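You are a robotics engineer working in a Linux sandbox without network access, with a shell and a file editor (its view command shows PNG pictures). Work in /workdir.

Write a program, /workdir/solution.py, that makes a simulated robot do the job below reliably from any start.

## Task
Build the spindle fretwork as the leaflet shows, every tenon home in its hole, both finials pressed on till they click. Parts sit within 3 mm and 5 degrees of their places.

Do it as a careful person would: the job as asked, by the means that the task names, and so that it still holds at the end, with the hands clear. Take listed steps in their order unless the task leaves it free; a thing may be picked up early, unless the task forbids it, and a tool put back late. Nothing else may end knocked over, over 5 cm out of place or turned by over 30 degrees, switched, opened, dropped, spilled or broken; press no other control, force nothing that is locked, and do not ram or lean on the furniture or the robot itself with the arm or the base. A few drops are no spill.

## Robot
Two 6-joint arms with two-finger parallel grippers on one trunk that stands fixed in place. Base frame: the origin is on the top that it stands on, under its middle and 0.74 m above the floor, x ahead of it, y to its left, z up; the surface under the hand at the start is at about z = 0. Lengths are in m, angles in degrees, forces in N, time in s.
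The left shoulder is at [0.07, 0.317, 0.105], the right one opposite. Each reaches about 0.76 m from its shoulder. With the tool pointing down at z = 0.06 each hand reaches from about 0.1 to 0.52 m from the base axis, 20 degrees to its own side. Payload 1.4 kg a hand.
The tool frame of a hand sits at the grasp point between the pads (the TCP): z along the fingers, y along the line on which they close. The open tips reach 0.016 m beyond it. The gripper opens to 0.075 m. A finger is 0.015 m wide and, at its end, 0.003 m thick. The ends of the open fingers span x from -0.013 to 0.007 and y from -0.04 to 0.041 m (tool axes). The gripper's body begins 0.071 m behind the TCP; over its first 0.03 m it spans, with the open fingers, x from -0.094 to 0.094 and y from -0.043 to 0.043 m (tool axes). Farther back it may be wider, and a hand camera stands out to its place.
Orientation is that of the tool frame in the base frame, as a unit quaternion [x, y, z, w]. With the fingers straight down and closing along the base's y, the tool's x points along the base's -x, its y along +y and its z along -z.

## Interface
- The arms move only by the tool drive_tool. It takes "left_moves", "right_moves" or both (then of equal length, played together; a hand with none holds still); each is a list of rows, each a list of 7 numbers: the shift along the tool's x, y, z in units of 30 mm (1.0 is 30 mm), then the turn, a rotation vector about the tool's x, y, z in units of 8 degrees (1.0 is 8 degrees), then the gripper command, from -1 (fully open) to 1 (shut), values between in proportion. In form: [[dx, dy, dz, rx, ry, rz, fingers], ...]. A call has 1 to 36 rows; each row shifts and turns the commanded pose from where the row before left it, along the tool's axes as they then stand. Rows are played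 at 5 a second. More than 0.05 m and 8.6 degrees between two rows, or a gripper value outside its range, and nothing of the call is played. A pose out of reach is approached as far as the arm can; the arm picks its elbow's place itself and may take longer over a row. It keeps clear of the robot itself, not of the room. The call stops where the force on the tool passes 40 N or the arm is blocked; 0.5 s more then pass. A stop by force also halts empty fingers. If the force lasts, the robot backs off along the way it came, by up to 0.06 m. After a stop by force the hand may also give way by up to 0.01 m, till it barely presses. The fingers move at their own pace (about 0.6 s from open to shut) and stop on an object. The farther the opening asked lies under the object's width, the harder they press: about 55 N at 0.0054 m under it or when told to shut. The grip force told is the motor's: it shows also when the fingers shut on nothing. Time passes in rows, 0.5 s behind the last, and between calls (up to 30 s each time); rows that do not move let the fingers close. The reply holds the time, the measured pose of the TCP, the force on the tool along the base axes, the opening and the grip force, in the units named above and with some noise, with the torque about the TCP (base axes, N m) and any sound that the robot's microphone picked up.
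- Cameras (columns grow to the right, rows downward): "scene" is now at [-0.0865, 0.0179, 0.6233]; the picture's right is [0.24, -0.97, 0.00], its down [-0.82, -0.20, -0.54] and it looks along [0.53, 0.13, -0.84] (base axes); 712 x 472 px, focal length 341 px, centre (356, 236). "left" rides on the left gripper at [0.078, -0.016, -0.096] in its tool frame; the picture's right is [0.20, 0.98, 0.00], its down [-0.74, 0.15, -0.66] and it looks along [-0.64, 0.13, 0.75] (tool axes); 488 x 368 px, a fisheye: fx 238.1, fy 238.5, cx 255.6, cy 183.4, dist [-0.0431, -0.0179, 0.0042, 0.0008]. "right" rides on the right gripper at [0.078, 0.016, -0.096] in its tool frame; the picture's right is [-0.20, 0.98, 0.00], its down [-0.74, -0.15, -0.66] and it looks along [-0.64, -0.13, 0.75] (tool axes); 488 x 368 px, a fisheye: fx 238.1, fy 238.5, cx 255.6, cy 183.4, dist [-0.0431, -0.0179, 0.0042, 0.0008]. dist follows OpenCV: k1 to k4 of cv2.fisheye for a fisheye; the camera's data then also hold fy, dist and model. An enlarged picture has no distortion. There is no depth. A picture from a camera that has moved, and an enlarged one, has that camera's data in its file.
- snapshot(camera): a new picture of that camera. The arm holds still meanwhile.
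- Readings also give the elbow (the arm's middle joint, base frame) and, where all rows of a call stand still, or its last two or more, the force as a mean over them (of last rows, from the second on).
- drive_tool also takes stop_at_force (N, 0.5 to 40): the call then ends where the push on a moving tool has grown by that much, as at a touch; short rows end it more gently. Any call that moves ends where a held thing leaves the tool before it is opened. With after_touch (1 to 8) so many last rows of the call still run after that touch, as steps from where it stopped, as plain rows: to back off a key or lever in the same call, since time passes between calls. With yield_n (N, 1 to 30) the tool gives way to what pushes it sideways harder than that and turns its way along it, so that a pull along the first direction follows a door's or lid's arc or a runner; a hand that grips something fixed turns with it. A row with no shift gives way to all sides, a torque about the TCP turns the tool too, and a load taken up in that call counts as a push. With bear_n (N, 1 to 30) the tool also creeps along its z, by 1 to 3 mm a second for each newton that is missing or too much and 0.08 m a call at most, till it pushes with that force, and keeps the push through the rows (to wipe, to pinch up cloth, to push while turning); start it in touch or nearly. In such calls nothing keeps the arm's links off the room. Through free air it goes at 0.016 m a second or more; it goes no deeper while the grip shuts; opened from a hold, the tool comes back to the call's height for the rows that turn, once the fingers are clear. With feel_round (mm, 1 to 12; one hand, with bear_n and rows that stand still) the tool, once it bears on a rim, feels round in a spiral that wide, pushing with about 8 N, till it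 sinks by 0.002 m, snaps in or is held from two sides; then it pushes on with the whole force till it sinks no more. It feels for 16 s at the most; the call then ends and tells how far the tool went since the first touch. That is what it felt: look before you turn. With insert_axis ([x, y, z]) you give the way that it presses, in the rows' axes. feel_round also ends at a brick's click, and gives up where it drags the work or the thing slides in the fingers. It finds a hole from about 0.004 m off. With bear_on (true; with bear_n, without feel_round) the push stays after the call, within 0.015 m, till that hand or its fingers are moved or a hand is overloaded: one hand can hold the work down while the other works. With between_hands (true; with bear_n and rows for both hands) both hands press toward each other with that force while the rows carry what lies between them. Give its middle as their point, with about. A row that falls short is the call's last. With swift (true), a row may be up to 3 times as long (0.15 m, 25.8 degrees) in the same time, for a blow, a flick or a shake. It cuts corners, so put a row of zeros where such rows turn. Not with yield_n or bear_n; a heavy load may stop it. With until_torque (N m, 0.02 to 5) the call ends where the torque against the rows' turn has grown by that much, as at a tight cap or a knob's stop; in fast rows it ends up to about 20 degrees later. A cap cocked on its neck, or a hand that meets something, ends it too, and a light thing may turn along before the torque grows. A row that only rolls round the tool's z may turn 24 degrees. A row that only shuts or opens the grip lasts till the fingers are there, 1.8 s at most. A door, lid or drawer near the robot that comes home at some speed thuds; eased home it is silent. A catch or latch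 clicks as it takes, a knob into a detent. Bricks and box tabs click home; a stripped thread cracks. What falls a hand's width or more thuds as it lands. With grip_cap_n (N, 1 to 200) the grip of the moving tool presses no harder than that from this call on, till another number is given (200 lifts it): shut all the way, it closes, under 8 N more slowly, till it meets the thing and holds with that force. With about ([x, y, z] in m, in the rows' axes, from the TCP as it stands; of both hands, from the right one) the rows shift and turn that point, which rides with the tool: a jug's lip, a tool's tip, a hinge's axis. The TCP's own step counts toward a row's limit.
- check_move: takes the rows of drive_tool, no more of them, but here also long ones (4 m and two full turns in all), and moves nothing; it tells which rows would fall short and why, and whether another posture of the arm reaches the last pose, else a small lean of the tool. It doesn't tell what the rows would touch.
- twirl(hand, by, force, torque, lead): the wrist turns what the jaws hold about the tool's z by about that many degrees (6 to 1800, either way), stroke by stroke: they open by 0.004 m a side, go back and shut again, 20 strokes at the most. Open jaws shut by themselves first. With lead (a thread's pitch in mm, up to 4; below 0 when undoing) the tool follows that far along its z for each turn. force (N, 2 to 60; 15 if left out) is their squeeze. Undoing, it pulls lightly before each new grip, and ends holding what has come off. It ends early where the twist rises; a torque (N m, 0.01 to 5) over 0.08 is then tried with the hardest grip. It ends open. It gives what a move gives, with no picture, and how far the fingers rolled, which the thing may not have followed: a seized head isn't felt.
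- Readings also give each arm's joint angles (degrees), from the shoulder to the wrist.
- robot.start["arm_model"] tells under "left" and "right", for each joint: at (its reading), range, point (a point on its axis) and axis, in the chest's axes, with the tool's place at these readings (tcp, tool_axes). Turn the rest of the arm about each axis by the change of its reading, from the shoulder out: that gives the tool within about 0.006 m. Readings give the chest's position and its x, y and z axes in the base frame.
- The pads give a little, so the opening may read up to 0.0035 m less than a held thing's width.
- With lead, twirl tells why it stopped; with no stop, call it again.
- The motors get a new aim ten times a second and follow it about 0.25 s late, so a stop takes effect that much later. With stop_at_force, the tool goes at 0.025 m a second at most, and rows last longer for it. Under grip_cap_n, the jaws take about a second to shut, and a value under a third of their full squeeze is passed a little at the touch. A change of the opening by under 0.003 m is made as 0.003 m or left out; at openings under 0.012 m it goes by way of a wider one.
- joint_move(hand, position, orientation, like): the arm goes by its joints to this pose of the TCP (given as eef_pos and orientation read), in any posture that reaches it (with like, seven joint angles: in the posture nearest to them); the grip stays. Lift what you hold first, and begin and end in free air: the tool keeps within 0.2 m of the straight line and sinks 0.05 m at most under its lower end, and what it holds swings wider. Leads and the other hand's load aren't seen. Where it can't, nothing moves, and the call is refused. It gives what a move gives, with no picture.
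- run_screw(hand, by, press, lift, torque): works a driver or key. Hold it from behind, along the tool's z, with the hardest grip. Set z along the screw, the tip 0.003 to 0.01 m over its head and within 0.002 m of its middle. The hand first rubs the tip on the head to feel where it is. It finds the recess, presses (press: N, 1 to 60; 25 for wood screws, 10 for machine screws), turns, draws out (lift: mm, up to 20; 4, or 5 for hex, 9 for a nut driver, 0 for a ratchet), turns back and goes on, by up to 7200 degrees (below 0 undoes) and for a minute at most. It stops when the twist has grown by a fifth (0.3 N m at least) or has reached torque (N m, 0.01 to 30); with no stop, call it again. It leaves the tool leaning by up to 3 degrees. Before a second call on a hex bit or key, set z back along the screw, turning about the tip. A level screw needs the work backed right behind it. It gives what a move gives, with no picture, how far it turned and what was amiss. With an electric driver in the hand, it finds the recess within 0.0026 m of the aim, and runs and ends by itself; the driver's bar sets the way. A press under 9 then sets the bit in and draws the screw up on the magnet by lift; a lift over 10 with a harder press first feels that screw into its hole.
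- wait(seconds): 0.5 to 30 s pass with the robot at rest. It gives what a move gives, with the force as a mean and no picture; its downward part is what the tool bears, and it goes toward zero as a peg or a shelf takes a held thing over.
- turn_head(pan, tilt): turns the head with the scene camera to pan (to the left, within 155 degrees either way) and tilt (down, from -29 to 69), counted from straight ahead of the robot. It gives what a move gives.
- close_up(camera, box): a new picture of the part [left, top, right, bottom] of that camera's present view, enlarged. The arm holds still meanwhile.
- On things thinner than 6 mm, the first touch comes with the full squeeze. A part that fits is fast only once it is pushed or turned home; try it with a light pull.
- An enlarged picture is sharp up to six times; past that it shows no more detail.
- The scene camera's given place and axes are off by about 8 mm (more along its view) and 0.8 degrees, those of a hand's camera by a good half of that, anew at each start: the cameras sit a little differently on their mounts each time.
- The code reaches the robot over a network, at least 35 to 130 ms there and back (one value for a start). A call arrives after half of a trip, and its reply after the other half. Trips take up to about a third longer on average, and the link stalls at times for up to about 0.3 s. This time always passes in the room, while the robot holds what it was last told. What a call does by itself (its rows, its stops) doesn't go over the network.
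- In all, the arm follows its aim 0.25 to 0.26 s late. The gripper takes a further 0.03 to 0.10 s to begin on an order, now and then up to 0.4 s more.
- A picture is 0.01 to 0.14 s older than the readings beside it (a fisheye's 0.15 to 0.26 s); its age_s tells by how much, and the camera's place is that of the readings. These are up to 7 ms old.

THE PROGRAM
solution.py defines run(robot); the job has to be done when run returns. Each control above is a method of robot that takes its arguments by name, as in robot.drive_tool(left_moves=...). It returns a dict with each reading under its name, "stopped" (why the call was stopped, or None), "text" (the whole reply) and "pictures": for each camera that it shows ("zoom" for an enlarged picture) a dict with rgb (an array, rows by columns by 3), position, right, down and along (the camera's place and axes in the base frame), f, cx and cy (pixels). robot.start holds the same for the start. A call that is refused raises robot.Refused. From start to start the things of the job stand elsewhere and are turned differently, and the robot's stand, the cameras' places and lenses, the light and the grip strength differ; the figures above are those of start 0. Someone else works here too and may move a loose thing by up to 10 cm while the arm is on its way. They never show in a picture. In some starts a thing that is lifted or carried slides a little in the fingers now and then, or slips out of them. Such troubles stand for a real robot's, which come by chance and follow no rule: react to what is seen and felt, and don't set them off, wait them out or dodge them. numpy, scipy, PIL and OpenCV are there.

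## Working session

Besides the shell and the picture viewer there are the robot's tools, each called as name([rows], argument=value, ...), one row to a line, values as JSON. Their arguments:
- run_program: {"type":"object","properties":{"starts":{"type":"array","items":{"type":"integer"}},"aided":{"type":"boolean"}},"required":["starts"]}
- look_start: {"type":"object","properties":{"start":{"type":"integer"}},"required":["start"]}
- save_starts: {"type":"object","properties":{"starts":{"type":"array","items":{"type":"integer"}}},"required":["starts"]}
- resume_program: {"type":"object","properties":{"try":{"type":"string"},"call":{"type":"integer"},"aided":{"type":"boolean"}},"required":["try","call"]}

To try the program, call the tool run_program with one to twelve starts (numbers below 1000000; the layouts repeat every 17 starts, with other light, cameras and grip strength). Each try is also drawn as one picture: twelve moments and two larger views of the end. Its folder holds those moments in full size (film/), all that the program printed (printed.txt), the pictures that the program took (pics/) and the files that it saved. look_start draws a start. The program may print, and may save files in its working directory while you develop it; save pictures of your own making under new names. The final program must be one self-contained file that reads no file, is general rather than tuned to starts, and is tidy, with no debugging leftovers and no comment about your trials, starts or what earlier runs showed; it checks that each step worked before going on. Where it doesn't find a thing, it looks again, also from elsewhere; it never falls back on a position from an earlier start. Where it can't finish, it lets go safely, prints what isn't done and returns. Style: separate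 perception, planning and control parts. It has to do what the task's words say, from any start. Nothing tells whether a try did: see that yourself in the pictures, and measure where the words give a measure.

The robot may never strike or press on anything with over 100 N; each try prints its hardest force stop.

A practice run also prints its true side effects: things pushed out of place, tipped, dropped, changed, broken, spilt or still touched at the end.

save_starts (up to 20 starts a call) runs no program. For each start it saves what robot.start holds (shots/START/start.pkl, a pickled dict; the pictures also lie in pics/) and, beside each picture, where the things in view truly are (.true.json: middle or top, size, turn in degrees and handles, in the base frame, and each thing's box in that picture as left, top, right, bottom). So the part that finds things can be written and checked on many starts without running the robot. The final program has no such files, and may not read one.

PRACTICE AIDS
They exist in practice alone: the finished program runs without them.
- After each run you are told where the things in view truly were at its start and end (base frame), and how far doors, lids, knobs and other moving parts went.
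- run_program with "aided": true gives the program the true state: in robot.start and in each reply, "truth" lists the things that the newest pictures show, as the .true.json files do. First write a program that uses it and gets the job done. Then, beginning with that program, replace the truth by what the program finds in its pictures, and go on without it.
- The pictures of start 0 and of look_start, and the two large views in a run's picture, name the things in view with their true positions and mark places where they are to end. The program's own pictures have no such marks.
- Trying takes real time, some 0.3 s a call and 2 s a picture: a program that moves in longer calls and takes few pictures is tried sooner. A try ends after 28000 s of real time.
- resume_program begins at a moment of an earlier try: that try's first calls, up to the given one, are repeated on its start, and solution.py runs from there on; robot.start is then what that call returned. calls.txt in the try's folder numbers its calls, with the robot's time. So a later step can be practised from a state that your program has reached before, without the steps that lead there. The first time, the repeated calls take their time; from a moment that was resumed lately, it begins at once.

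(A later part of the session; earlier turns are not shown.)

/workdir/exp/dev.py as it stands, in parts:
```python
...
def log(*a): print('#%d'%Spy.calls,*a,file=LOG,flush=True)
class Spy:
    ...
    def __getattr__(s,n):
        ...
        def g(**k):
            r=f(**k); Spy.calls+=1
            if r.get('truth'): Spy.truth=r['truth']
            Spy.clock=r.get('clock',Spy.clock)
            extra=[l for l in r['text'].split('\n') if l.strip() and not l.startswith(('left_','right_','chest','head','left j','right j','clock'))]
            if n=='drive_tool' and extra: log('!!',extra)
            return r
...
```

View /workdir/runs/023_start3/film.png

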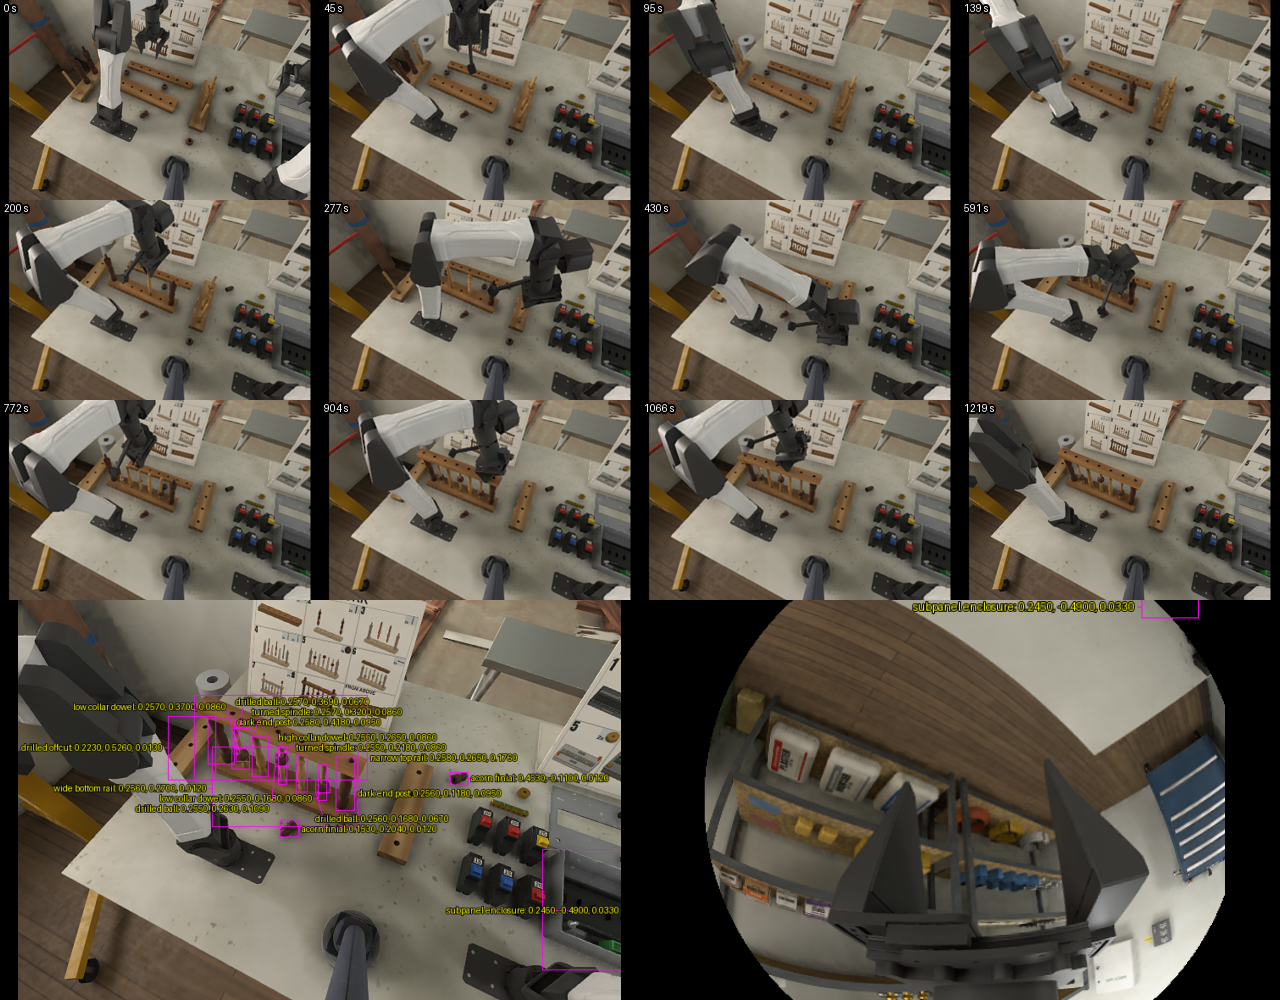

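```bash
cd /workdir; sed -i "s/'head','left j'/'stops so far','head','left j'/" exp/dev.py; cat > exp/lg.sh <<'E'
#!/bin/sh
# lg.sh RUNDIR FROM TO [width] : log without fits between call numbers
awk -v a=$2 -v b=$3 '{n=substr($1,2)+0} n>=a && n<=b' /workdir/runs/$1/log.txt | grep -v "stops so far: [0-9]*, the hardest at [0-9]* N'\]$" | grep -v "${SKIP:-   fit\|   try}" | cut -c1-${4:-400}
E
chmod +x exp/lg.sh; exp/lg.sh 023_start3 270 500 520 | grep -v "judge scene [ps]"
```

```text
#274 picked gap 28.2 off [ 0.4  0.  -0.5] axis 0.2
#274 == advance ball 2 t=437
#274 put left ball tilt25 w29 merit -1.0 at [129.8  -3.8  24.3] -> [252.8 180.8  67.2]
#276   over seat [ -1.4   2.1 108.9] lean 0.4 doubt 0.7
#281   over seat [  0.5   0.  104.5] lean 0.4 doubt 0.6
#285   push end 109.0 firm inf most 7 -> 107.3 | 115.8:1N(-0,0;0) 111.3:1N(-1,-0;0) 107.3:1N(-0,0;0)
#300   push end 68.0 firm 4 most 22 -> 64.4 | 106.1:4N(1,-1;0) 106.0:6N(2,-1;0) 105.6:7N(1,-2;1) 105.2:11N(1,-1;0) 104.7:13N(-1,1;0) 102.1:14N(-7,6;2) 98.3:14N(-7,6;2) 93.1:14N(-5,5;2) 89.2:14N(-4,5;2) 80.8:15N(-7,6;1) 69.9:15N(-7,6;2) 65.1:15N(-7,5;2) 61.5:14N(-6,6;2) 62.5:3N(-2,3;1)
#303   judge left ball True h 62.4 home False clicked False TRUE [248. 172. 130.] tilt 0
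#303 == advance ball 2 t=486
#303 press left ball tilt34 w13 merit -5.5 at [253.  180.5 129.2]
#306   judge left ball True h 62.5 home False clicked False TRUE [248. 172. 130.] tilt 0
#326   push end 0.0 firm 5 most 26 -> -2.3 | 65.9:4N(2,-1;1) 65.2:5N(1,-0;1) 65.0:5N(0,-1;0) 64.6:7N(1,0;0) 63.5:11N(-1,-0;0) 60.1:15N(-7,7;2) 56.2:21N(-9,7;2) 27.9:-1N(-56,33;16) 20.6:1N(-5,1;1) 12.2:2N(-1,-1;0) 5.8:2N(0,-1;0) -0.9:1N(0,0;0) -2.3:2N(0,1;0)
#329   judge left ball None h 62.4 home False clicked False TRUE [255. 171. 127.] tilt 1
#330   judge scene ball None h 62.4 home False clicked False TRUE [255. 171. 127.] tilt 1
#330 == advance ball 2 t=542
#330 press left ball tilt34 w13 merit -5.6 at [260.3 180.3 129.3]
#332   judge left ball True h 58.6 home False clicked False TRUE [252. 171. 126.] tilt 2
#352   push end 0.0 firm 10 most 31 -> -2.5 | 59.2:0N(-0,1;0) 56.7:2N(1,-2;1) 55.1:8N(5,-3;2) 44.3:-1N(-17,10;5) 40.3:1N(-5,3;1) 38.4:1N(-1,0;0) 35.6:2N(2,-1;1) 29.7:2N(0,-0;0) 22.8:2N(0,-0;0) 14.2:2N(0,-1;0) 6.0:2N(-1,-0;0) -0.3:2N(1,1;0) -1.5:1N(-1,0;0) -2.5:1N(1,-1;0)
#355   judge left ball None h 58.5 home False clicked False TRUE [261. 168. 127.] tilt 1
#356   judge scene ball None h 58.5 home False clicked False TRUE [261. 168. 127.] tilt 1
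#356 == advance ball 2 t=593
#356 press left ball tilt44 w13 merit -6.5 at [265.8 177.6 125.3]
#358   judge left ball True h 57.8 home False clicked False TRUE [255. 170. 126.] tilt 2
#383   push end 0.0 firm 15 most 36 -> -18.9 | 60.6:2N(2,0;1) 60.1:2N(2,-1;1) 59.6:2N(2,-0;0) 59.5:2N(1,-0;1) 59.3:2N(1,-0;0) 58.7:4N(1,-1;0) 58.3:4N(1,-0;1) 58.0:4N(1,-1;0) 57.6:5N(1,0;0) 56.6:5N(1,-1;0) 56.8:6N(0,1;0) 54.7:8N(-0,0;1) 52.9:9N(-1,2;1) 31.4:5N(-27,13;8) 22.2:1N(-7,8;3) 14.3:2N(-1,0;0) 8.8:3N(0,-1;0) 2.6:9N(1,-2;1) -18.9:1N(-25,20;7)
#386   judge left ball None h 57.8 home False clicked False TRUE [161. 180. 115.] tilt 42
#387   judge scene ball None h 57.8 home False clicked False TRUE [161. 180. 115.] tilt 42
#387 == advance ball 2 t=654
#387 press left ball tilt38 w13 merit -6.1 at [265.  178.5 124.5]
#389   judge left ball True h 57.9 home False clicked False TRUE [255. 170. 125.] tilt 2
#412 !! ['stops so far: 1, the hardest at 41 N', 'stopped in row 10 (left hand): the force on the tool passed its limit at 41 N (the readings are from after the stop); the commanded pose is now the measured one']
#412 TROUBLE in reaim the left arm was stopped: stopped in row 10 (left hand): the force on the tool passed its limit at 41 N (the readings are from after the stop); the commanded pose is now the measured one
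#414 == recover
#433 == review
#434   judge scene low dowel True h 0.7 home True clicked False TRUE [255. 170.  86.] tilt 0
#434   judge scene low dowel True h 1.3 home True clicked False TRUE [258. 370.  86.] tilt 0
#434   judge scene high dowel True h 0.5 home True clicked False TRUE [257. 267.  86.] tilt 2
#434   judge scene ball True h -0.2 home True clicked False TRUE [255. 169.  67.] tilt 1
#434 open [('ball', 4), ('ball', 6), ('top rail', 4), ('finial', 1), ('finial', 7)]
#434 RESULT bott 11, post 12, low  11, spin 12, high 12, spin 11, low  11, post 11, ball 11, ball 11, ball 12, top  11, fini 12, fini 10, rack 12
#434 == advance ball 4 t=719
#434 pick left ball tilt20 w29 merit -2.2 at [335.7 403.6  12.9]
#445 picked gap 26.7 off [ 0.1  0.1 -0.5] axis 0.2
#445 == advance ball 4 t=766
#445 put left ball tilt20 w29 merit -1.1 at [334.3 402.8  23.5] -> [262.7 277.  109.5]
#447   over seat [ 3.5 -2.5 67.4] lean 0.4 doubt 0.7
#452   over seat [-0.6  0.6 61.9] lean 0.1 doubt 0.6
#459   push end 67.0 firm inf most 7 -> 64.6 | 73.4:1N(-1,1;0) 72.2:1N(1,-0;0) 70.7:1N(-1,-1;0) 68.1:1N(0,-1;0) 66.0:1N(0,0;0) 64.6:1N(-1,1;0)
#467   push end 26.0 firm 4 most 22 -> 24.2 | 62.0:1N(-0,0;0) 57.9:1N(0,-0;0) 52.7:1N(0,1;0) 45.3:1N(-0,-0;0) 37.1:0N(0,0;1) 29.4:1N(0,0;0) 24.2:1N(-0,-0;0)
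#470   judge left ball True h -0.5 home True clicked False TRUE [257. 266. 109.] tilt 2
#470 == advance ball 6 t=808
#470 pick left ball tilt20 w29 merit -2.9 at [333.6 191.7  12.9]
#478 picked gap 27.7 off [-0.2  0.4  0.1] axis 1.4
#478 == advance ball 6 t=822
#478 put left ball tilt20 w29 merit -1.1 at [334.1 192.8  22.2] -> [263.  379.4  68.3]
#480   over seat [  0.9  -0.9 109.4] lean 0.2 doubt 0.7
#483   over seat [ -0.    1.  104.5] lean 0.3 doubt 0.6
#485   over seat [  0.1   0.9 104.2] lean 0.3 doubt 0.5
#489   push end 109.0 firm inf most 7 -> 107.1 | 114.2:1N(0,-1;0) 111.3:1N(0,-0;0) 107.1:1N(-0,1;0)
#498   push end 68.0 firm 4 most 22 -> 64.8 | 105.0:1N(0,-0;0) 102.0:0N(-0,-0;0) 96.9:1N(-1,0;0) 88.9:1N(-0,-0;0) 79.6:1N(0,0;0) 72.8:1N(1,0;0) 66.8:1N(0,-0;1) 64.8:0N(0,0;0)
```

```bash
cd /workdir; grep "push end" runs/023_start4/log.txt runs/023_start9/log.txt runs/023_start15/log.txt | grep "1[0-9]N" | cut -c14-420; n=$(grep "advance top" runs/023_start4/log.txt | head -1 | cut -d' ' -f1 | tr -d '#'); exp/lg.sh 023_start4 $n 800 260 | grep -v "judge scene [pslhb]"
```

```text
t4/log.txt:#93   push end 0.0 firm 4 most 22 -> 2.7 | 10.3:1N(-0,0;0) 7.8:0N(-0,-0;0) 3.1:0N(-0,-0;0) 0.4:11N(-0,-0;0) 0.9:-1N(-0,0;0)
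t4/log.txt:#206   push end 0.0 firm 4 most 22 -> 2.2 | 12.3:5N(-0,-0;0) 12.0:4N(-0,-0;0) 11.8:9N(-1,0;0) 11.6:9N(-0,0;0) 11.3:11N(0,1;0) 10.8:16N(-0,0;0) 10.0:16N(1,1;0) 8.4:16N(-0,1;0) 5.6:16N(-0,1;0) 1.7:16N(0,1;0) -1.0:16N(-0,1;0) -1.9:16N(-1,0;0) -2.2:21N(-0,1;0) -0.8:4N(0,-0;1)
t4/log.txt:#346   push end 26.0 firm 4 most 22 -> 22.9 | 64.1:4N(1,-1;0) 63.9:4N(1,-1;0) 63.8:6N(1,-1;0) 63.7:7N(2,-1;1) 63.7:6N(2,0;0) 63.4:8N(1,-1;1) 63.1:11N(1,-0;1) 62.7:14N(1,-0;0) 62.3:15N(-1,1;0) 60.4:16N(-2,1;1) 58.0:15N(-3,2;1) 54.7:16N(-3,0;1) 49.8:16N(-4,2;1) 42.5:17N(-4,2;1) 33.9:16N(-3,2;1) 25.0:16N(-3,3;1) 22.5:17N(-4,2;1) 19.5:16N(-4,2;1) 21.8:5N(-1,0;0)
t4/log.txt:#375   push end 0.0 firm 5 most 26 -> -0.5 | 22.5:1N(1,1;0) 21.6:10N(2,-1;1) 21.4:12N(-1,2;0) 20.9:13N(-1,0;1) 20.3:17N(-1,1;0) 19.7:19N(-2,3;0) 18.5:18N(-2,2;1) 15.6:20N(-3,3;1) 13.4:20N(-2,2;1) 8.5:19N(-3,2;1) 2.1:20N(-3,3;1) -1.7:20N(-3,2;1) -2.9:21N(-1,2;0) -3.3:20N(-1,2;1) -4.3:22N(-2,2;1) -5.7:23N(-2,2;1) -6.4:24N(-2,2;1) -6.5:28N(-2,3;1) -1.3:15N(-0,1;0)
t4/log.txt:#416   push end 68.0 firm 4 most 22 -> 66.2 | 105.2:2N(1,0;0) 104.6:6N(6,-0;2) 104.3:7N(3,0;1) 103.9:8N(1,1;0) 103.6:9N(1,0;0) 103.5:12N(1,0;1) 102.5:11N(-1,-0;0) 99.9:12N(-1,-1;1) 97.3:12N(-3,0;1) 92.9:13N(-2,0;0) 87.2:14N(-1,0;0) 77.6:14N(-3,0;0) 69.2:13N(-3,-0;1) 65.3:13N(-3,-0;1) 63.6:12N(-3,0;1) 64.5:0N(-1,0;0)
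t4/log.txt:#444   push end 0.0 firm 5 most 26 -> -1.7 | 64.2:2N(1,2;0) 61.7:1N(2,0;0) 58.5:5N(2,0;1) 58.1:4N(2,-0;0) 57.8:5N(1,-1;0) 57.0:5N(1,-0;0) 56.2:6N(1,0;0) 55.3:8N(1,0;0) 54.1:10N(0,0;0) 41.0:1N(-18,1;5) 35.5:2N(-5,-1;1) 28.2:2N(-1,-0;0) 20.7:3N(-0,-0;0) 11.8:0N(0,0;0) 4.0:2N(-0,0;0) 1.0:2N(1,0;0) -1.7:2N(0,0;0)
t4/log.txt:#483   push end 0.0 firm 10 most 31 -> -1.8 | 66.4:3N(3,1;1) 66.4:2N(1,-0;0) 66.2:4N(0,0;0) 66.1:3N(2,0;1) 66.0:5N(2,1;1) 65.7:5N(3,-0;0) 65.3:7N(1,0;0) 65.5:7N(0,1;0) 65.3:7N(1,0;0) 64.9:9N(2,-1;0) 64.8:9N(1,0;0) 64.4:10N(1,0;1) 63.2:10N(-1,-0;0) 62.6:12N(1,-0;0) 57.7:12N(-7,-1;2) 55.3:13N(-3,1;1) 49.0:12N(-7,-1;2) 42.9:12N(-5,-1;1) 35.4:12N(-4,1;1) 24.7:13N(-6,1;1) 14.8:12N(-5,1;1) 5.3:13N(-
t4/log.txt:#598   push end 0.0 firm 26 most 26 -> 1.6 | 1.4:8N(0,-1;1) 1.0:9N(0,-0;0) 0.8:10N(0,0;0) -0.3:8N(-1,0;0) 0.7:2N(-1,-0;0)
t9/log.txt:#214   push end 15.0 firm inf most 7 -> 14.1 | 20.9:1N(-1,-0;0) 17.4:1N(-0,-0;0) 13.7:-0N(0,0;0) 12.9:3N(-0,0;0) 12.7:4N(-0,0;0) 12.5:7N(-1,0;0) 11.9:10N(-1,-0;0) 12.3:2N(-1,-0;0)
t9/log.txt:#229   push end 0.0 firm 4 most 22 -> 1.1 | 11.8:9N(-1,-0;0) 11.7:6N(0,-0;0) 11.6:10N(-0,-1;0) 10.6:15N(-1,0;0) 9.6:15N(-0,0;0) 8.7:14N(-0,-0;0) 6.2:15N(-1,0;0) 4.2:16N(-0,-0;0) 0.1:15N(-0,0;0) -1.5:15N(-1,-0;0) -1.9:16N(-0,0;0) -2.3:19N(-0,0;0) -2.9:20N(-0,0;0) -1.7:4N(1,0;0)
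t9/log.txt:#369   push end 26.0 firm 4 most 22 -> 23.3 | 65.1:7N(3,0;1) 64.8:6N(2,-1;1) 64.3:11N(1,-0;1) 64.4:9N(0,0;0) 64.2:13N(0,0;0) 61.5:12N(-1,-1;0) 60.0:13N(-1,-1;0) 56.8:13N(-1,1;0) 53.3:12N(-1,-0;0) 47.2:13N(-1,-0;0) 38.4:13N(-1,-1;0) 30.8:13N(-1,1;0) 23.9:13N(-2,0;0) 23.0:13N(-2,-1;0) 20.9:13N(-2,0;0) 21.5:1N(1,0;0)
t9/log.txt:#390   push end 0.0 firm 5 most 26 -> 4.1 | 22.2:6N(1,-0;0) 21.6:10N(1,-1;0) 20.5:12N(-1,0;0) 19.3:15N(-1,-1;0) 16.5:16N(-3,-0;0) 11.9:16N(-3,-1;1) 6.1:16N(-3,-1;1) -0.0:21N(-2,-0;0) -0.9:22N(-3,-0;1) 0.8:6N(-1,-0;0)
t15/log.txt:#204   push end 0.0 firm 4 most 22 -> -1.7 | 12.2:3N(-0,-1;0) 12.0:6N(-0,0;0) 11.7:6N(0,1;0) 11.4:11N(-0,0;0) 10.8:15N(0,1;0) 10.7:16N(-1,1;0) 10.4:18N(-2,3;0) 9.3:18N(-1,2;1) 7.3:19N(-1,2;1) 4.4:20N(-2,3;1) 0.9:20N(-2,4;1) -2.7:20N(-4,5;2) -3.4:21N(-3,5;1) -5.4:22N(-5,6;2) -6.8:24N(-4,6;2) -2.0:12N(-3,3;0)
t15/log.txt:#238   push end 0.0 firm 4 most 22 -> 1.7 | 12.6:12N(-1,0;1) 12.3:10N(-1,0;0) 11.3:11N(0,0;0) 8.9:12N(0,1;0) 5.5:12N(-1,1;0) 1.9:12N(-1,0;0) -0.3:12N(-1,0;0) -0.8:15N(-1,0;0) -2.4:20N(-1,1;0) -0.6:11N(0,0;1)
t15/log.txt:#342   push end 26.0 firm 4 most 22 -> 23.9 | 63.1:0N(0,0;0) 62.0:9N(7,-3;2) 61.7:9N(1,0;0) 61.3:12N(0,0;0) 60.4:16N(1,1;0) 57.6:17N(-6,4;2) 54.5:18N(-6,3;2) 50.3:19N(-4,3;1) 45.2:20N(-3,4;1) 34.7:19N(-6,5;2) 24.4:18N(-10,5;3) 21.8:17N(-7,5;2) 20.4:16N(-5,4;2) 21.5:4N(-4,4;1)
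t15/log.txt:#362   push end 0.0 firm 5 most 26 -> 20.2 | 23.7:4N(0,-0;0) 22.3:13N(1,0;1) 21.4:15N(-4,5;2) 20.7:20N(-6,5;2) 18.6:21N(-7,7;2) 16.7:24N(-9,8;2) 14.2:27N(-9,8;3) 18.5:17N(-6,7;2)
t15/log.txt:#386   push end 0.0 firm 10 most 31 -> 1.2 | 21.4:3N(0,-0;0) 20.8:4N(0,0;0) 20.6:8N(0,-0;0) 20.3:12N(-0,0;0) 19.2:16N(-4,2;1) 18.0:20N(-6,3;1) 15.4:23N(-7,5;2) 10.3:23N(-11,8;3) 3.3:23N(-3,4;1) -1.1:23N(-6,6;2) -3.2:23N(-10,7;3) -4.7:23N(-2,3;1) -5.3:24N(-4,5;1) -5.7:31N(-4,4;1) -0.3:16N(-1,1;1)
t15/log.txt:#502   push end 0.0 firm 4 most 22 -> 2.0 | 22.2:-1N(-0,-0;0) 18.4:-0N(-0,0;0) 14.0:1N(-0,0;0) 12.7:14N(2,-3;1) 12.4:7N(-1,-4;1) 11.9:3N(-2,-3;1) 11.7:6N(-1,-1;1) 11.2:6N(-2,-2;0) 10.9:4N(-2,-1;0) 10.9:4N(-1,-0;0) 10.3:8N(-1,1;0) 10.3:12N(-0,-0;0) 10.0:18N(-2,0;0) 10.1:18N(-3,-1;1) 9.9:18N(-3,-1;1) 10.4:18N(-4,-2;1) 10.6:20N(-4,-2;1) 10.6:20N(-4,-2;1) 10.3:20N(-3,-1;1) 10.4:18N(-4,-2;1) 10.4:
t15/log.txt:#588   push end 0.0 firm 26 most 26 -> 2.7 | 1.7:5N(0,-0;1) 1.8:2N(-0,-0;0) 1.5:7N(-0,-1;0) 1.1:6N(1,0;0) 0.7:13N(0,0;0) 0.5:14N(0,2;0) 0.4:16N(-1,1;0) -0.2:18N(-1,2;0) -1.5:20N(-1,2;0) 0.6:4N(-1,1;0)
#486   judge left ball True h -0.7 home True clicked False TRUE [318. 291.  67.] tilt 0
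#486 == advance top rail 4 t=810
#486 pick left top rail tilt32 w40 merit -6.7 at [399.5 223.2   9. ]
#498 picked gap 39.7 off [ 0.  -0.1  0.6] axis 1.0
#498 == advance top rail 4 t=833
#498 put left top rail tilt32 w40 merit -2.5 at [399.3 223.2  18.6] -> [311.1 191.  154. ]
#500   over seat [-151.1    2.2   37.9  148.9    0.3   36.5] lean 0.5 doubt 2.3
#506   over seat [-149.7    0.5   34.   150.3    0.6   33.3] lean 0.2 doubt 0.9
#512   push end 26.0 firm inf most 7 -> 23.3 | 32.1:-1N(-1,-0;0) 29.5:-1N(0,-0;0) 25.2:-0N(0,-1;0) 23.3:-0N(0,-0;0)
#523   push end 0.0 firm 4 most 22 -> 1.2 | 22.0:-1N(1,-0;0) 21.4:-3N(1,0;0) 20.7:-1N(0,0;0) 19.0:-1N(1,1;0) 15.9:-1N(1,-1;0) 12.1:-0N(-1,0;0) 6.8:-1N(-1,-1;0) 0.4:3N(1,2;0) -0.1:5N(1,-1;0) 0.4:-2N(1,0;0)
#526   judge scene top rail True h 0.9 home True clicked False TRUE [312. 192. 163.] tilt 0
#526 == advance finial 1 t=876
#526 pick left finial tilt90 w41 merit -3.2 at [219.8 312.4  12. ]
#537 picked gap 40.3 off [ 0.8 -0.2 -0.6] axis 0.2
#537 put left finial tilt90 w41 merit -1.1 at [220.4 312.8  24.9] -> [130.  140.5  12. ]
#540   over seat [-20.3   0.7  -0. ] lean 0.4 doubt 2.9
#546   push end 8.0 firm inf most 7 -> 5.7 | 18.1:1N(-1,0;0) 14.0:0N(-0,0;0) 8.3:0N(-1,-0;0) 7.6:1N(0,0;0) 5.7:0N(0,1;0)
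#550   push end 0.0 firm 4 most 6 -> 2.3 | 3.4:-0N(0,-1;0) 0.4:8N(-0,-0;0) 0.6:4N(-1,-1;0)
#552 == advance finial 1 t=932
#552 pick left finial tilt80 w24 merit -3.9 at [129.7 119.5  11.9]
#562 picked gap 22.6 off [ 0.2 -0.1 -0.3] axis 0.5
#562 == advance finial 1 t=946
#562 put left finial tilt80 w24 merit -2.3 at [129.6 121.   23.7] -> [302.1  40.5 171.8]
#564   over seat [ 1.   2.2 19. ] lean 0.2 doubt 0.5
#569   over seat [ 1.5  0.2 17.2] lean 0.5 doubt 0.4
#572   over seat [-0.2  0.3 15.7] lean 0.2 doubt 0.4
#576   push end 8.0 firm inf most 7 -> 6.5 | 13.8:1N(1,-0;0) 10.1:1N(-0,0;0) 6.5:0N(1,0;0)
#581   push end 3.5 firm 4 most 22 -> 1.3 | 5.2:1N(-1,-1;0) 3.7:-1N(-1,0;0) 2.6:1N(0,1;0) 1.3:1N(1,-0;0)
#584   judge left finial None h 1.3 home False clicked False TRUE [303.  42. 194.] tilt 0
#585   judge scene finial True h 1.3 home False clicked False TRUE [303.  42. 194.] tilt 0
#585 == advance finial 1 t=979
#585 press left finial tilt20 w24 merit -3.8 at [302.1  40.5 193.6]
#587   judge left finial True h 1.8 home False clicked False TRUE [303.  42. 194.] tilt 0
#597 !! ['heard: snap']
#598   push end 0.0 firm 26 most 26 -> 1.6 | 1.4:8N(0,-1;1) 1.0:9N(0,-0;0) 0.8:10N(0,0;0) -0.3:8N(-1,0;0) 0.7:2N(-1,-0;0)
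#601   judge left finial True h 1.1 home True clicked True TRUE [303.  42. 193.] tilt 0
#601 == advance finial 7 t=1006
#603 learn right
#616 cal right off [-0.4  0.5  0.2  1.4 -1.1 -1.9] [0.4 0.4 0.9 0.7 0.2 0.3] mount [-1.3  2.9  2.4  0.2  0.1  0.1] [0.5 0.6 0.6]
#616 pick right finial tilt-70 w24 merit -2.5 at [464.7   7.3  12. ]
#626 picked gap 22.6 off [ 0.7 -0.1 -0.9] axis 1.7
#626 put right finial tilt-70 w24 merit -1.4 at [465.5   7.9  23.7] -> [115.5 -75.5  12. ]
#629   over seat [-19.3   3.2  -0.1] lean 0.1 doubt 3.5
#635   push end 8.0 firm inf most 7 -> 5.6 | 17.4:-0N(-1,-0;0) 13.8:1N(1,0;0) 7.8:1N(-0,-1;0) 6.7:0N(0,-0;0) 5.6:0N(0,-0;0)
#639   push end 0.0 firm 4 most 6 -> 1.4 | 3.4:1N(-0,-0;0) 0.4:5N(0,0;0) 0.6:1N(0,0;0)
#641 == advance finial 7 t=1095
#641 pick right finial tilt80 w24 merit -3.9 at [129.7 -88.6  12.9]
#652 picked gap 22.3 off [-0.7  0.1 -1. ] axis 0.3
#652 == advance finial 7 t=1113
#652 put right finial tilt80 w24 merit -2.5 at [129.8 -85.6  24.8] -> [322.  342.3 172. ]
#655   over seat [-1.6 -5.9 18.1] lean 0.6 doubt 0.7
#660   over seat [ 2.9  0.6 15.3] lean 0.6 doubt 0.7
#665   over seat [ 2.1 -1.6 18. ] lean 0.3 doubt 0.6
#670   over seat [ 0.9 -2.7 15.7] lean 0.6 doubt 0.6
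#675   over seat [ 0.9 -3.7 16.3] lean 0.3 doubt 0.7
#680   over seat [ 1.5 -0.7 16.5] lean 0.3 doubt 0.7
#693   push end 8.0 firm inf most 7 -> 11.0 | 12.0:1N(0,0;0) 11.9:2N(-0,1;1) 11.7:-0N(0,0;0) 11.7:2N(-0,0;0) 11.9:1N(1,-0;0) 11.3:1N(-0,0;0) 11.1:2N(0,0;0) 11.3:1N(-0,0;0) 11.1:2N(0,0;0) 11.1:3N(-0,1;0) 11.0:2N(1,1;0) 12.5:1N(2,2;1)
#695   over seat [ 0.4 -0.3 14.5] lean 1.0 doubt 0.7
#700   over seat [ 1.1 -1.7 15.6] lean 0.2 doubt 0.6
#705 TROUBLE in sight_held the finial is not in the fingers as it should be
#705 == recover
#706 TROUBLE in travel_to no free way for the right arm
#706 == recover
#706 TROUBLE in travel_to no free way for the right arm
#706 == recover
#706 TROUBLE in travel_to no free way for the right arm
```

```bash
cd /workdir; exp/lg.sh 023_start9 0 60 200 | head -8; n=$(grep "advance ball 6" runs/023_start9/log.txt | head -1 | cut -d' ' -f1 | tr -d '#'); exp/lg.sh 023_start9 $n 800 200 | grep -v "judge scene [pslhb]"; grep "try" runs/023_start9/log.txt | grep -i "ball" | cut -c1-150 | tail -12;  grep -B6 -A3 "TROUBLE" runs/023_start15/log.txt | head -24 | cut -c1-250
```

```text
#0 == recover
#19 learn left
#31 cal left off [-0.1  0.2 -0.8 -1.1  0.9 -0.7] [0.4 0.3 0.8 0.6 0.2 0.2] mount [ 3.8 -3.5  1.3  0.2  0.5 -0.1] [0.4 0.6 0.5]
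#37 RESULT bott 3, post 5, low  2, spin 4, high 2, spin 2, low  4, post 5, MISSING drilled ball [0.107, 0.478, 0.013], ball 2, ball 2, top  3, fini 2, fini 2, rack 5
#37 == advance post 1 t=86
#37 pick left post tilt16 w28 merit -2.2 at [326.6 548.2  96.5]
#46 picked gap 26.6 off [ 0.5  0.1 -1.2] axis 0.3
#46 == advance post 1 t=99
#393   judge left ball True h 0.0 home True clicked False TRUE [334. 309. 109.] tilt 2
#393 == advance ball 6 t=629
#393 seek ball
#461 learn right
#474 cal right off [-0.3  1.  -0.1  4.6  2.  -0.8] [0.4 0.4 0.9 0.7 0.3 0.3] mount [ 2.5 -2.   1.5 -0.1  0.3  0.2] [0.5 0.6 0.6]
#474 TROUBLE in seek no ball is to be found
#474 == recover
#474 TROUBLE in travel_to no free way for the right arm
#474 == recover
#474 TROUBLE in travel_to no free way for the right arm
#474 == recover
#474 TROUBLE in travel_to no free way for the right arm
#474 TROUBLE in travel_to no free way for the right arm
#454    try l finial q0.33 n88 s3 o1.00 [ 278.6 -284.4   12.7] ball:0.27 fini:0.32 NO
#454    try l ball q0.40 n46 s6 o1.00 [ 273.2 -298.    15. ] fini:0.25 ball:0.38 NO
#455    try l finial q0.30 n127 s4 o1.00 [ 409.8 -220.5   12. ] ball:0.18 fini:0.29 NO
#455    try l ball q0.44 n79 s14 o1.00 [ 417.3 -246.7   15.3] fini:0.15 ball:0.38 NO
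#456    try l finial q0.30 n99 s14 o1.00 [ 432.2 -194.8   12.5] ball:0.20 fini:0.24 NO
#456    try l ball q0.40 n89 s9 o1.00 [ 411.1 -180.5   15.3] fini:0.21 ball:0.36 NO
#457    try l finial q0.32 n131 s5 o1.00 [ 406.3 -245.9   11.4] ball:0.24 fini:0.30 NO
#457    try l ball q0.45 n81 s6 o1.00 [ 417.9 -247.1   14.8] fini:0.16 ball:0.43 NO
#458    try l finial q0.27 n151 s3 o1.00 [ 406.7 -180.2   11.3] ball:0.21 fini:0.26 NO
#458    try l ball q0.46 n91 s4 o1.00 [ 417.8 -179.8   14.9] fini:0.22 ball:0.45 NO
#459    try l finial q0.42 n69 s6 o0.69 [454.9  97.1  12.2] ball:0.20 fini:0.39 NO
#459    try l ball q0.73 n33 s24 o0.38 [470.4 108.2  15.1] fini:0.34 ball:0.63 
#517    fit l finial q0.85 n146 s2 d1.0/0.7 
#517 picked gap 40.2 off [-0.7  0.3  0.6] axis 0.6
#517 put left finial tilt90 w41 merit -1.4 at [421.8 467.1  23.1] -> [130.  140.5  12. ]
#520    fit l finial q0.85 n142 s1 d0.1/0.3 
#520   over seat [-19.2  -2.2   0.3] lean 0.6 doubt 3.1
#523 !! ['stopped in row 7 (left hand): the held thing left the tool; the commanded pose is now the measured one']
#523 TROUBLE in reaim the left arm was stopped: stopped in row 7 (left hand): the held thing left the tool; the commanded pose is now the measured one
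#523 == recover
#527    fit s bottom rail q0.97 n211 s5 d0.6/0.2 
#528    fit s rack q0.79 n231 s5 d1.2/0.3 
--
#587 !! ['heard: snap']
#588   push end 0.0 firm 26 most 26 -> 2.7 | 1.7:5N(0,-0;1) 1.8:2N(-0,-0;0) 1.5:7N(-0,-1;0) 1.1:6N(1,0;0) 0.7:13N(0,0;0) 0.5:14N(0,2;0) 0.4:16N(-1,1;0) -0.2:18N(-1,2;0) -1.5:20N(-1,2;0) 0.6:4N(-1,1;0)
#591    fit l top rail q0.91 n94 s0 d0.6/0.1 
#591    try l finial q0.85 n152 s1 o1.00 [285.3  46.3 173.9]  
#591   judge left finial True h 1.3 home True clicked True TRUE [279.  42. 193.] tilt 0
#591 == advance finial 7 t=955
#591 TROUBLE in advance no arm can bring a finial to its place
#591 == recover
#594    fit s bottom rail q0.97 n210 s3 d0.7/0.2 
#595    fit s rack q0.77 n231 s4 d0.4/0.3 
--
#603   judge scene top rail True h 1.0 home True clicked False TRUE [280. 193. 163.] tilt 0
#603    try s finial q0.81 n51 s1 o1.00 [286.8  45.5 172. ]  
```

```bash
cd /workdir; wc -l src/*.py; ls exp runs
```

```text
   334 src/a_geometry.py
   119 src/b_arm.py
   206 src/c1_align.py
   262 src/c2_belief.py
   148 src/c3_eyes.py
   143 src/c4_find.py
   340 src/d_plan.py
   156 src/e_control.py
   160 src/f1_survey.py
   184 src/f2_handling.py
   170 src/g_job.py
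  2222 total
exp:
base.py
blob.py
blob.sh
cal0.pkl
cal0.py
common.py
dev.py
dry.py
e1.py
e10.py
e11.py
e12.py
e13.py
e14.py
e15.py
e16.py
e17.py
e18.py
e19.py
e2.py
e20.py
e21.py
e22.py
e3.py
e4.py
e5.py
f3.py
f3b.py
f4.py
f5.py
f6.py
f7.py
f8.py
fits5.pkl
k1.py
k10.py
k11.py
k12.py
k13.py
k14.py
k2.py
k3.py
k4.py
k5.py
k6.py
k7.py
k8.py
k9.py
lg.sh
lib.py
mk.sh
mont.py
raw.py
rect.py
t1.py
t2.py
t3.py
t4.py
t5.py
t6.py
t7.py
t8.py
t9.py
truthworld.py
vis.py
x0.pkl

runs:
002_start0
003_start0
004_start0
005_start0
006_start0
007_start0
008_start0
009_start0
010_start0
011_start0
012_start0
013_start0
014_start0
015_start0
016_start0
017_start0
018_start0
019_start0
019_start1
019_start2
019_start3
019_start4
019_start5
019_start6
019_start7
019_start8
020_start1
021_start0
021_start1
021_start3
021_start7
022_start0
022_start4
023_start15
023_start3
023_start4
023_start9
```

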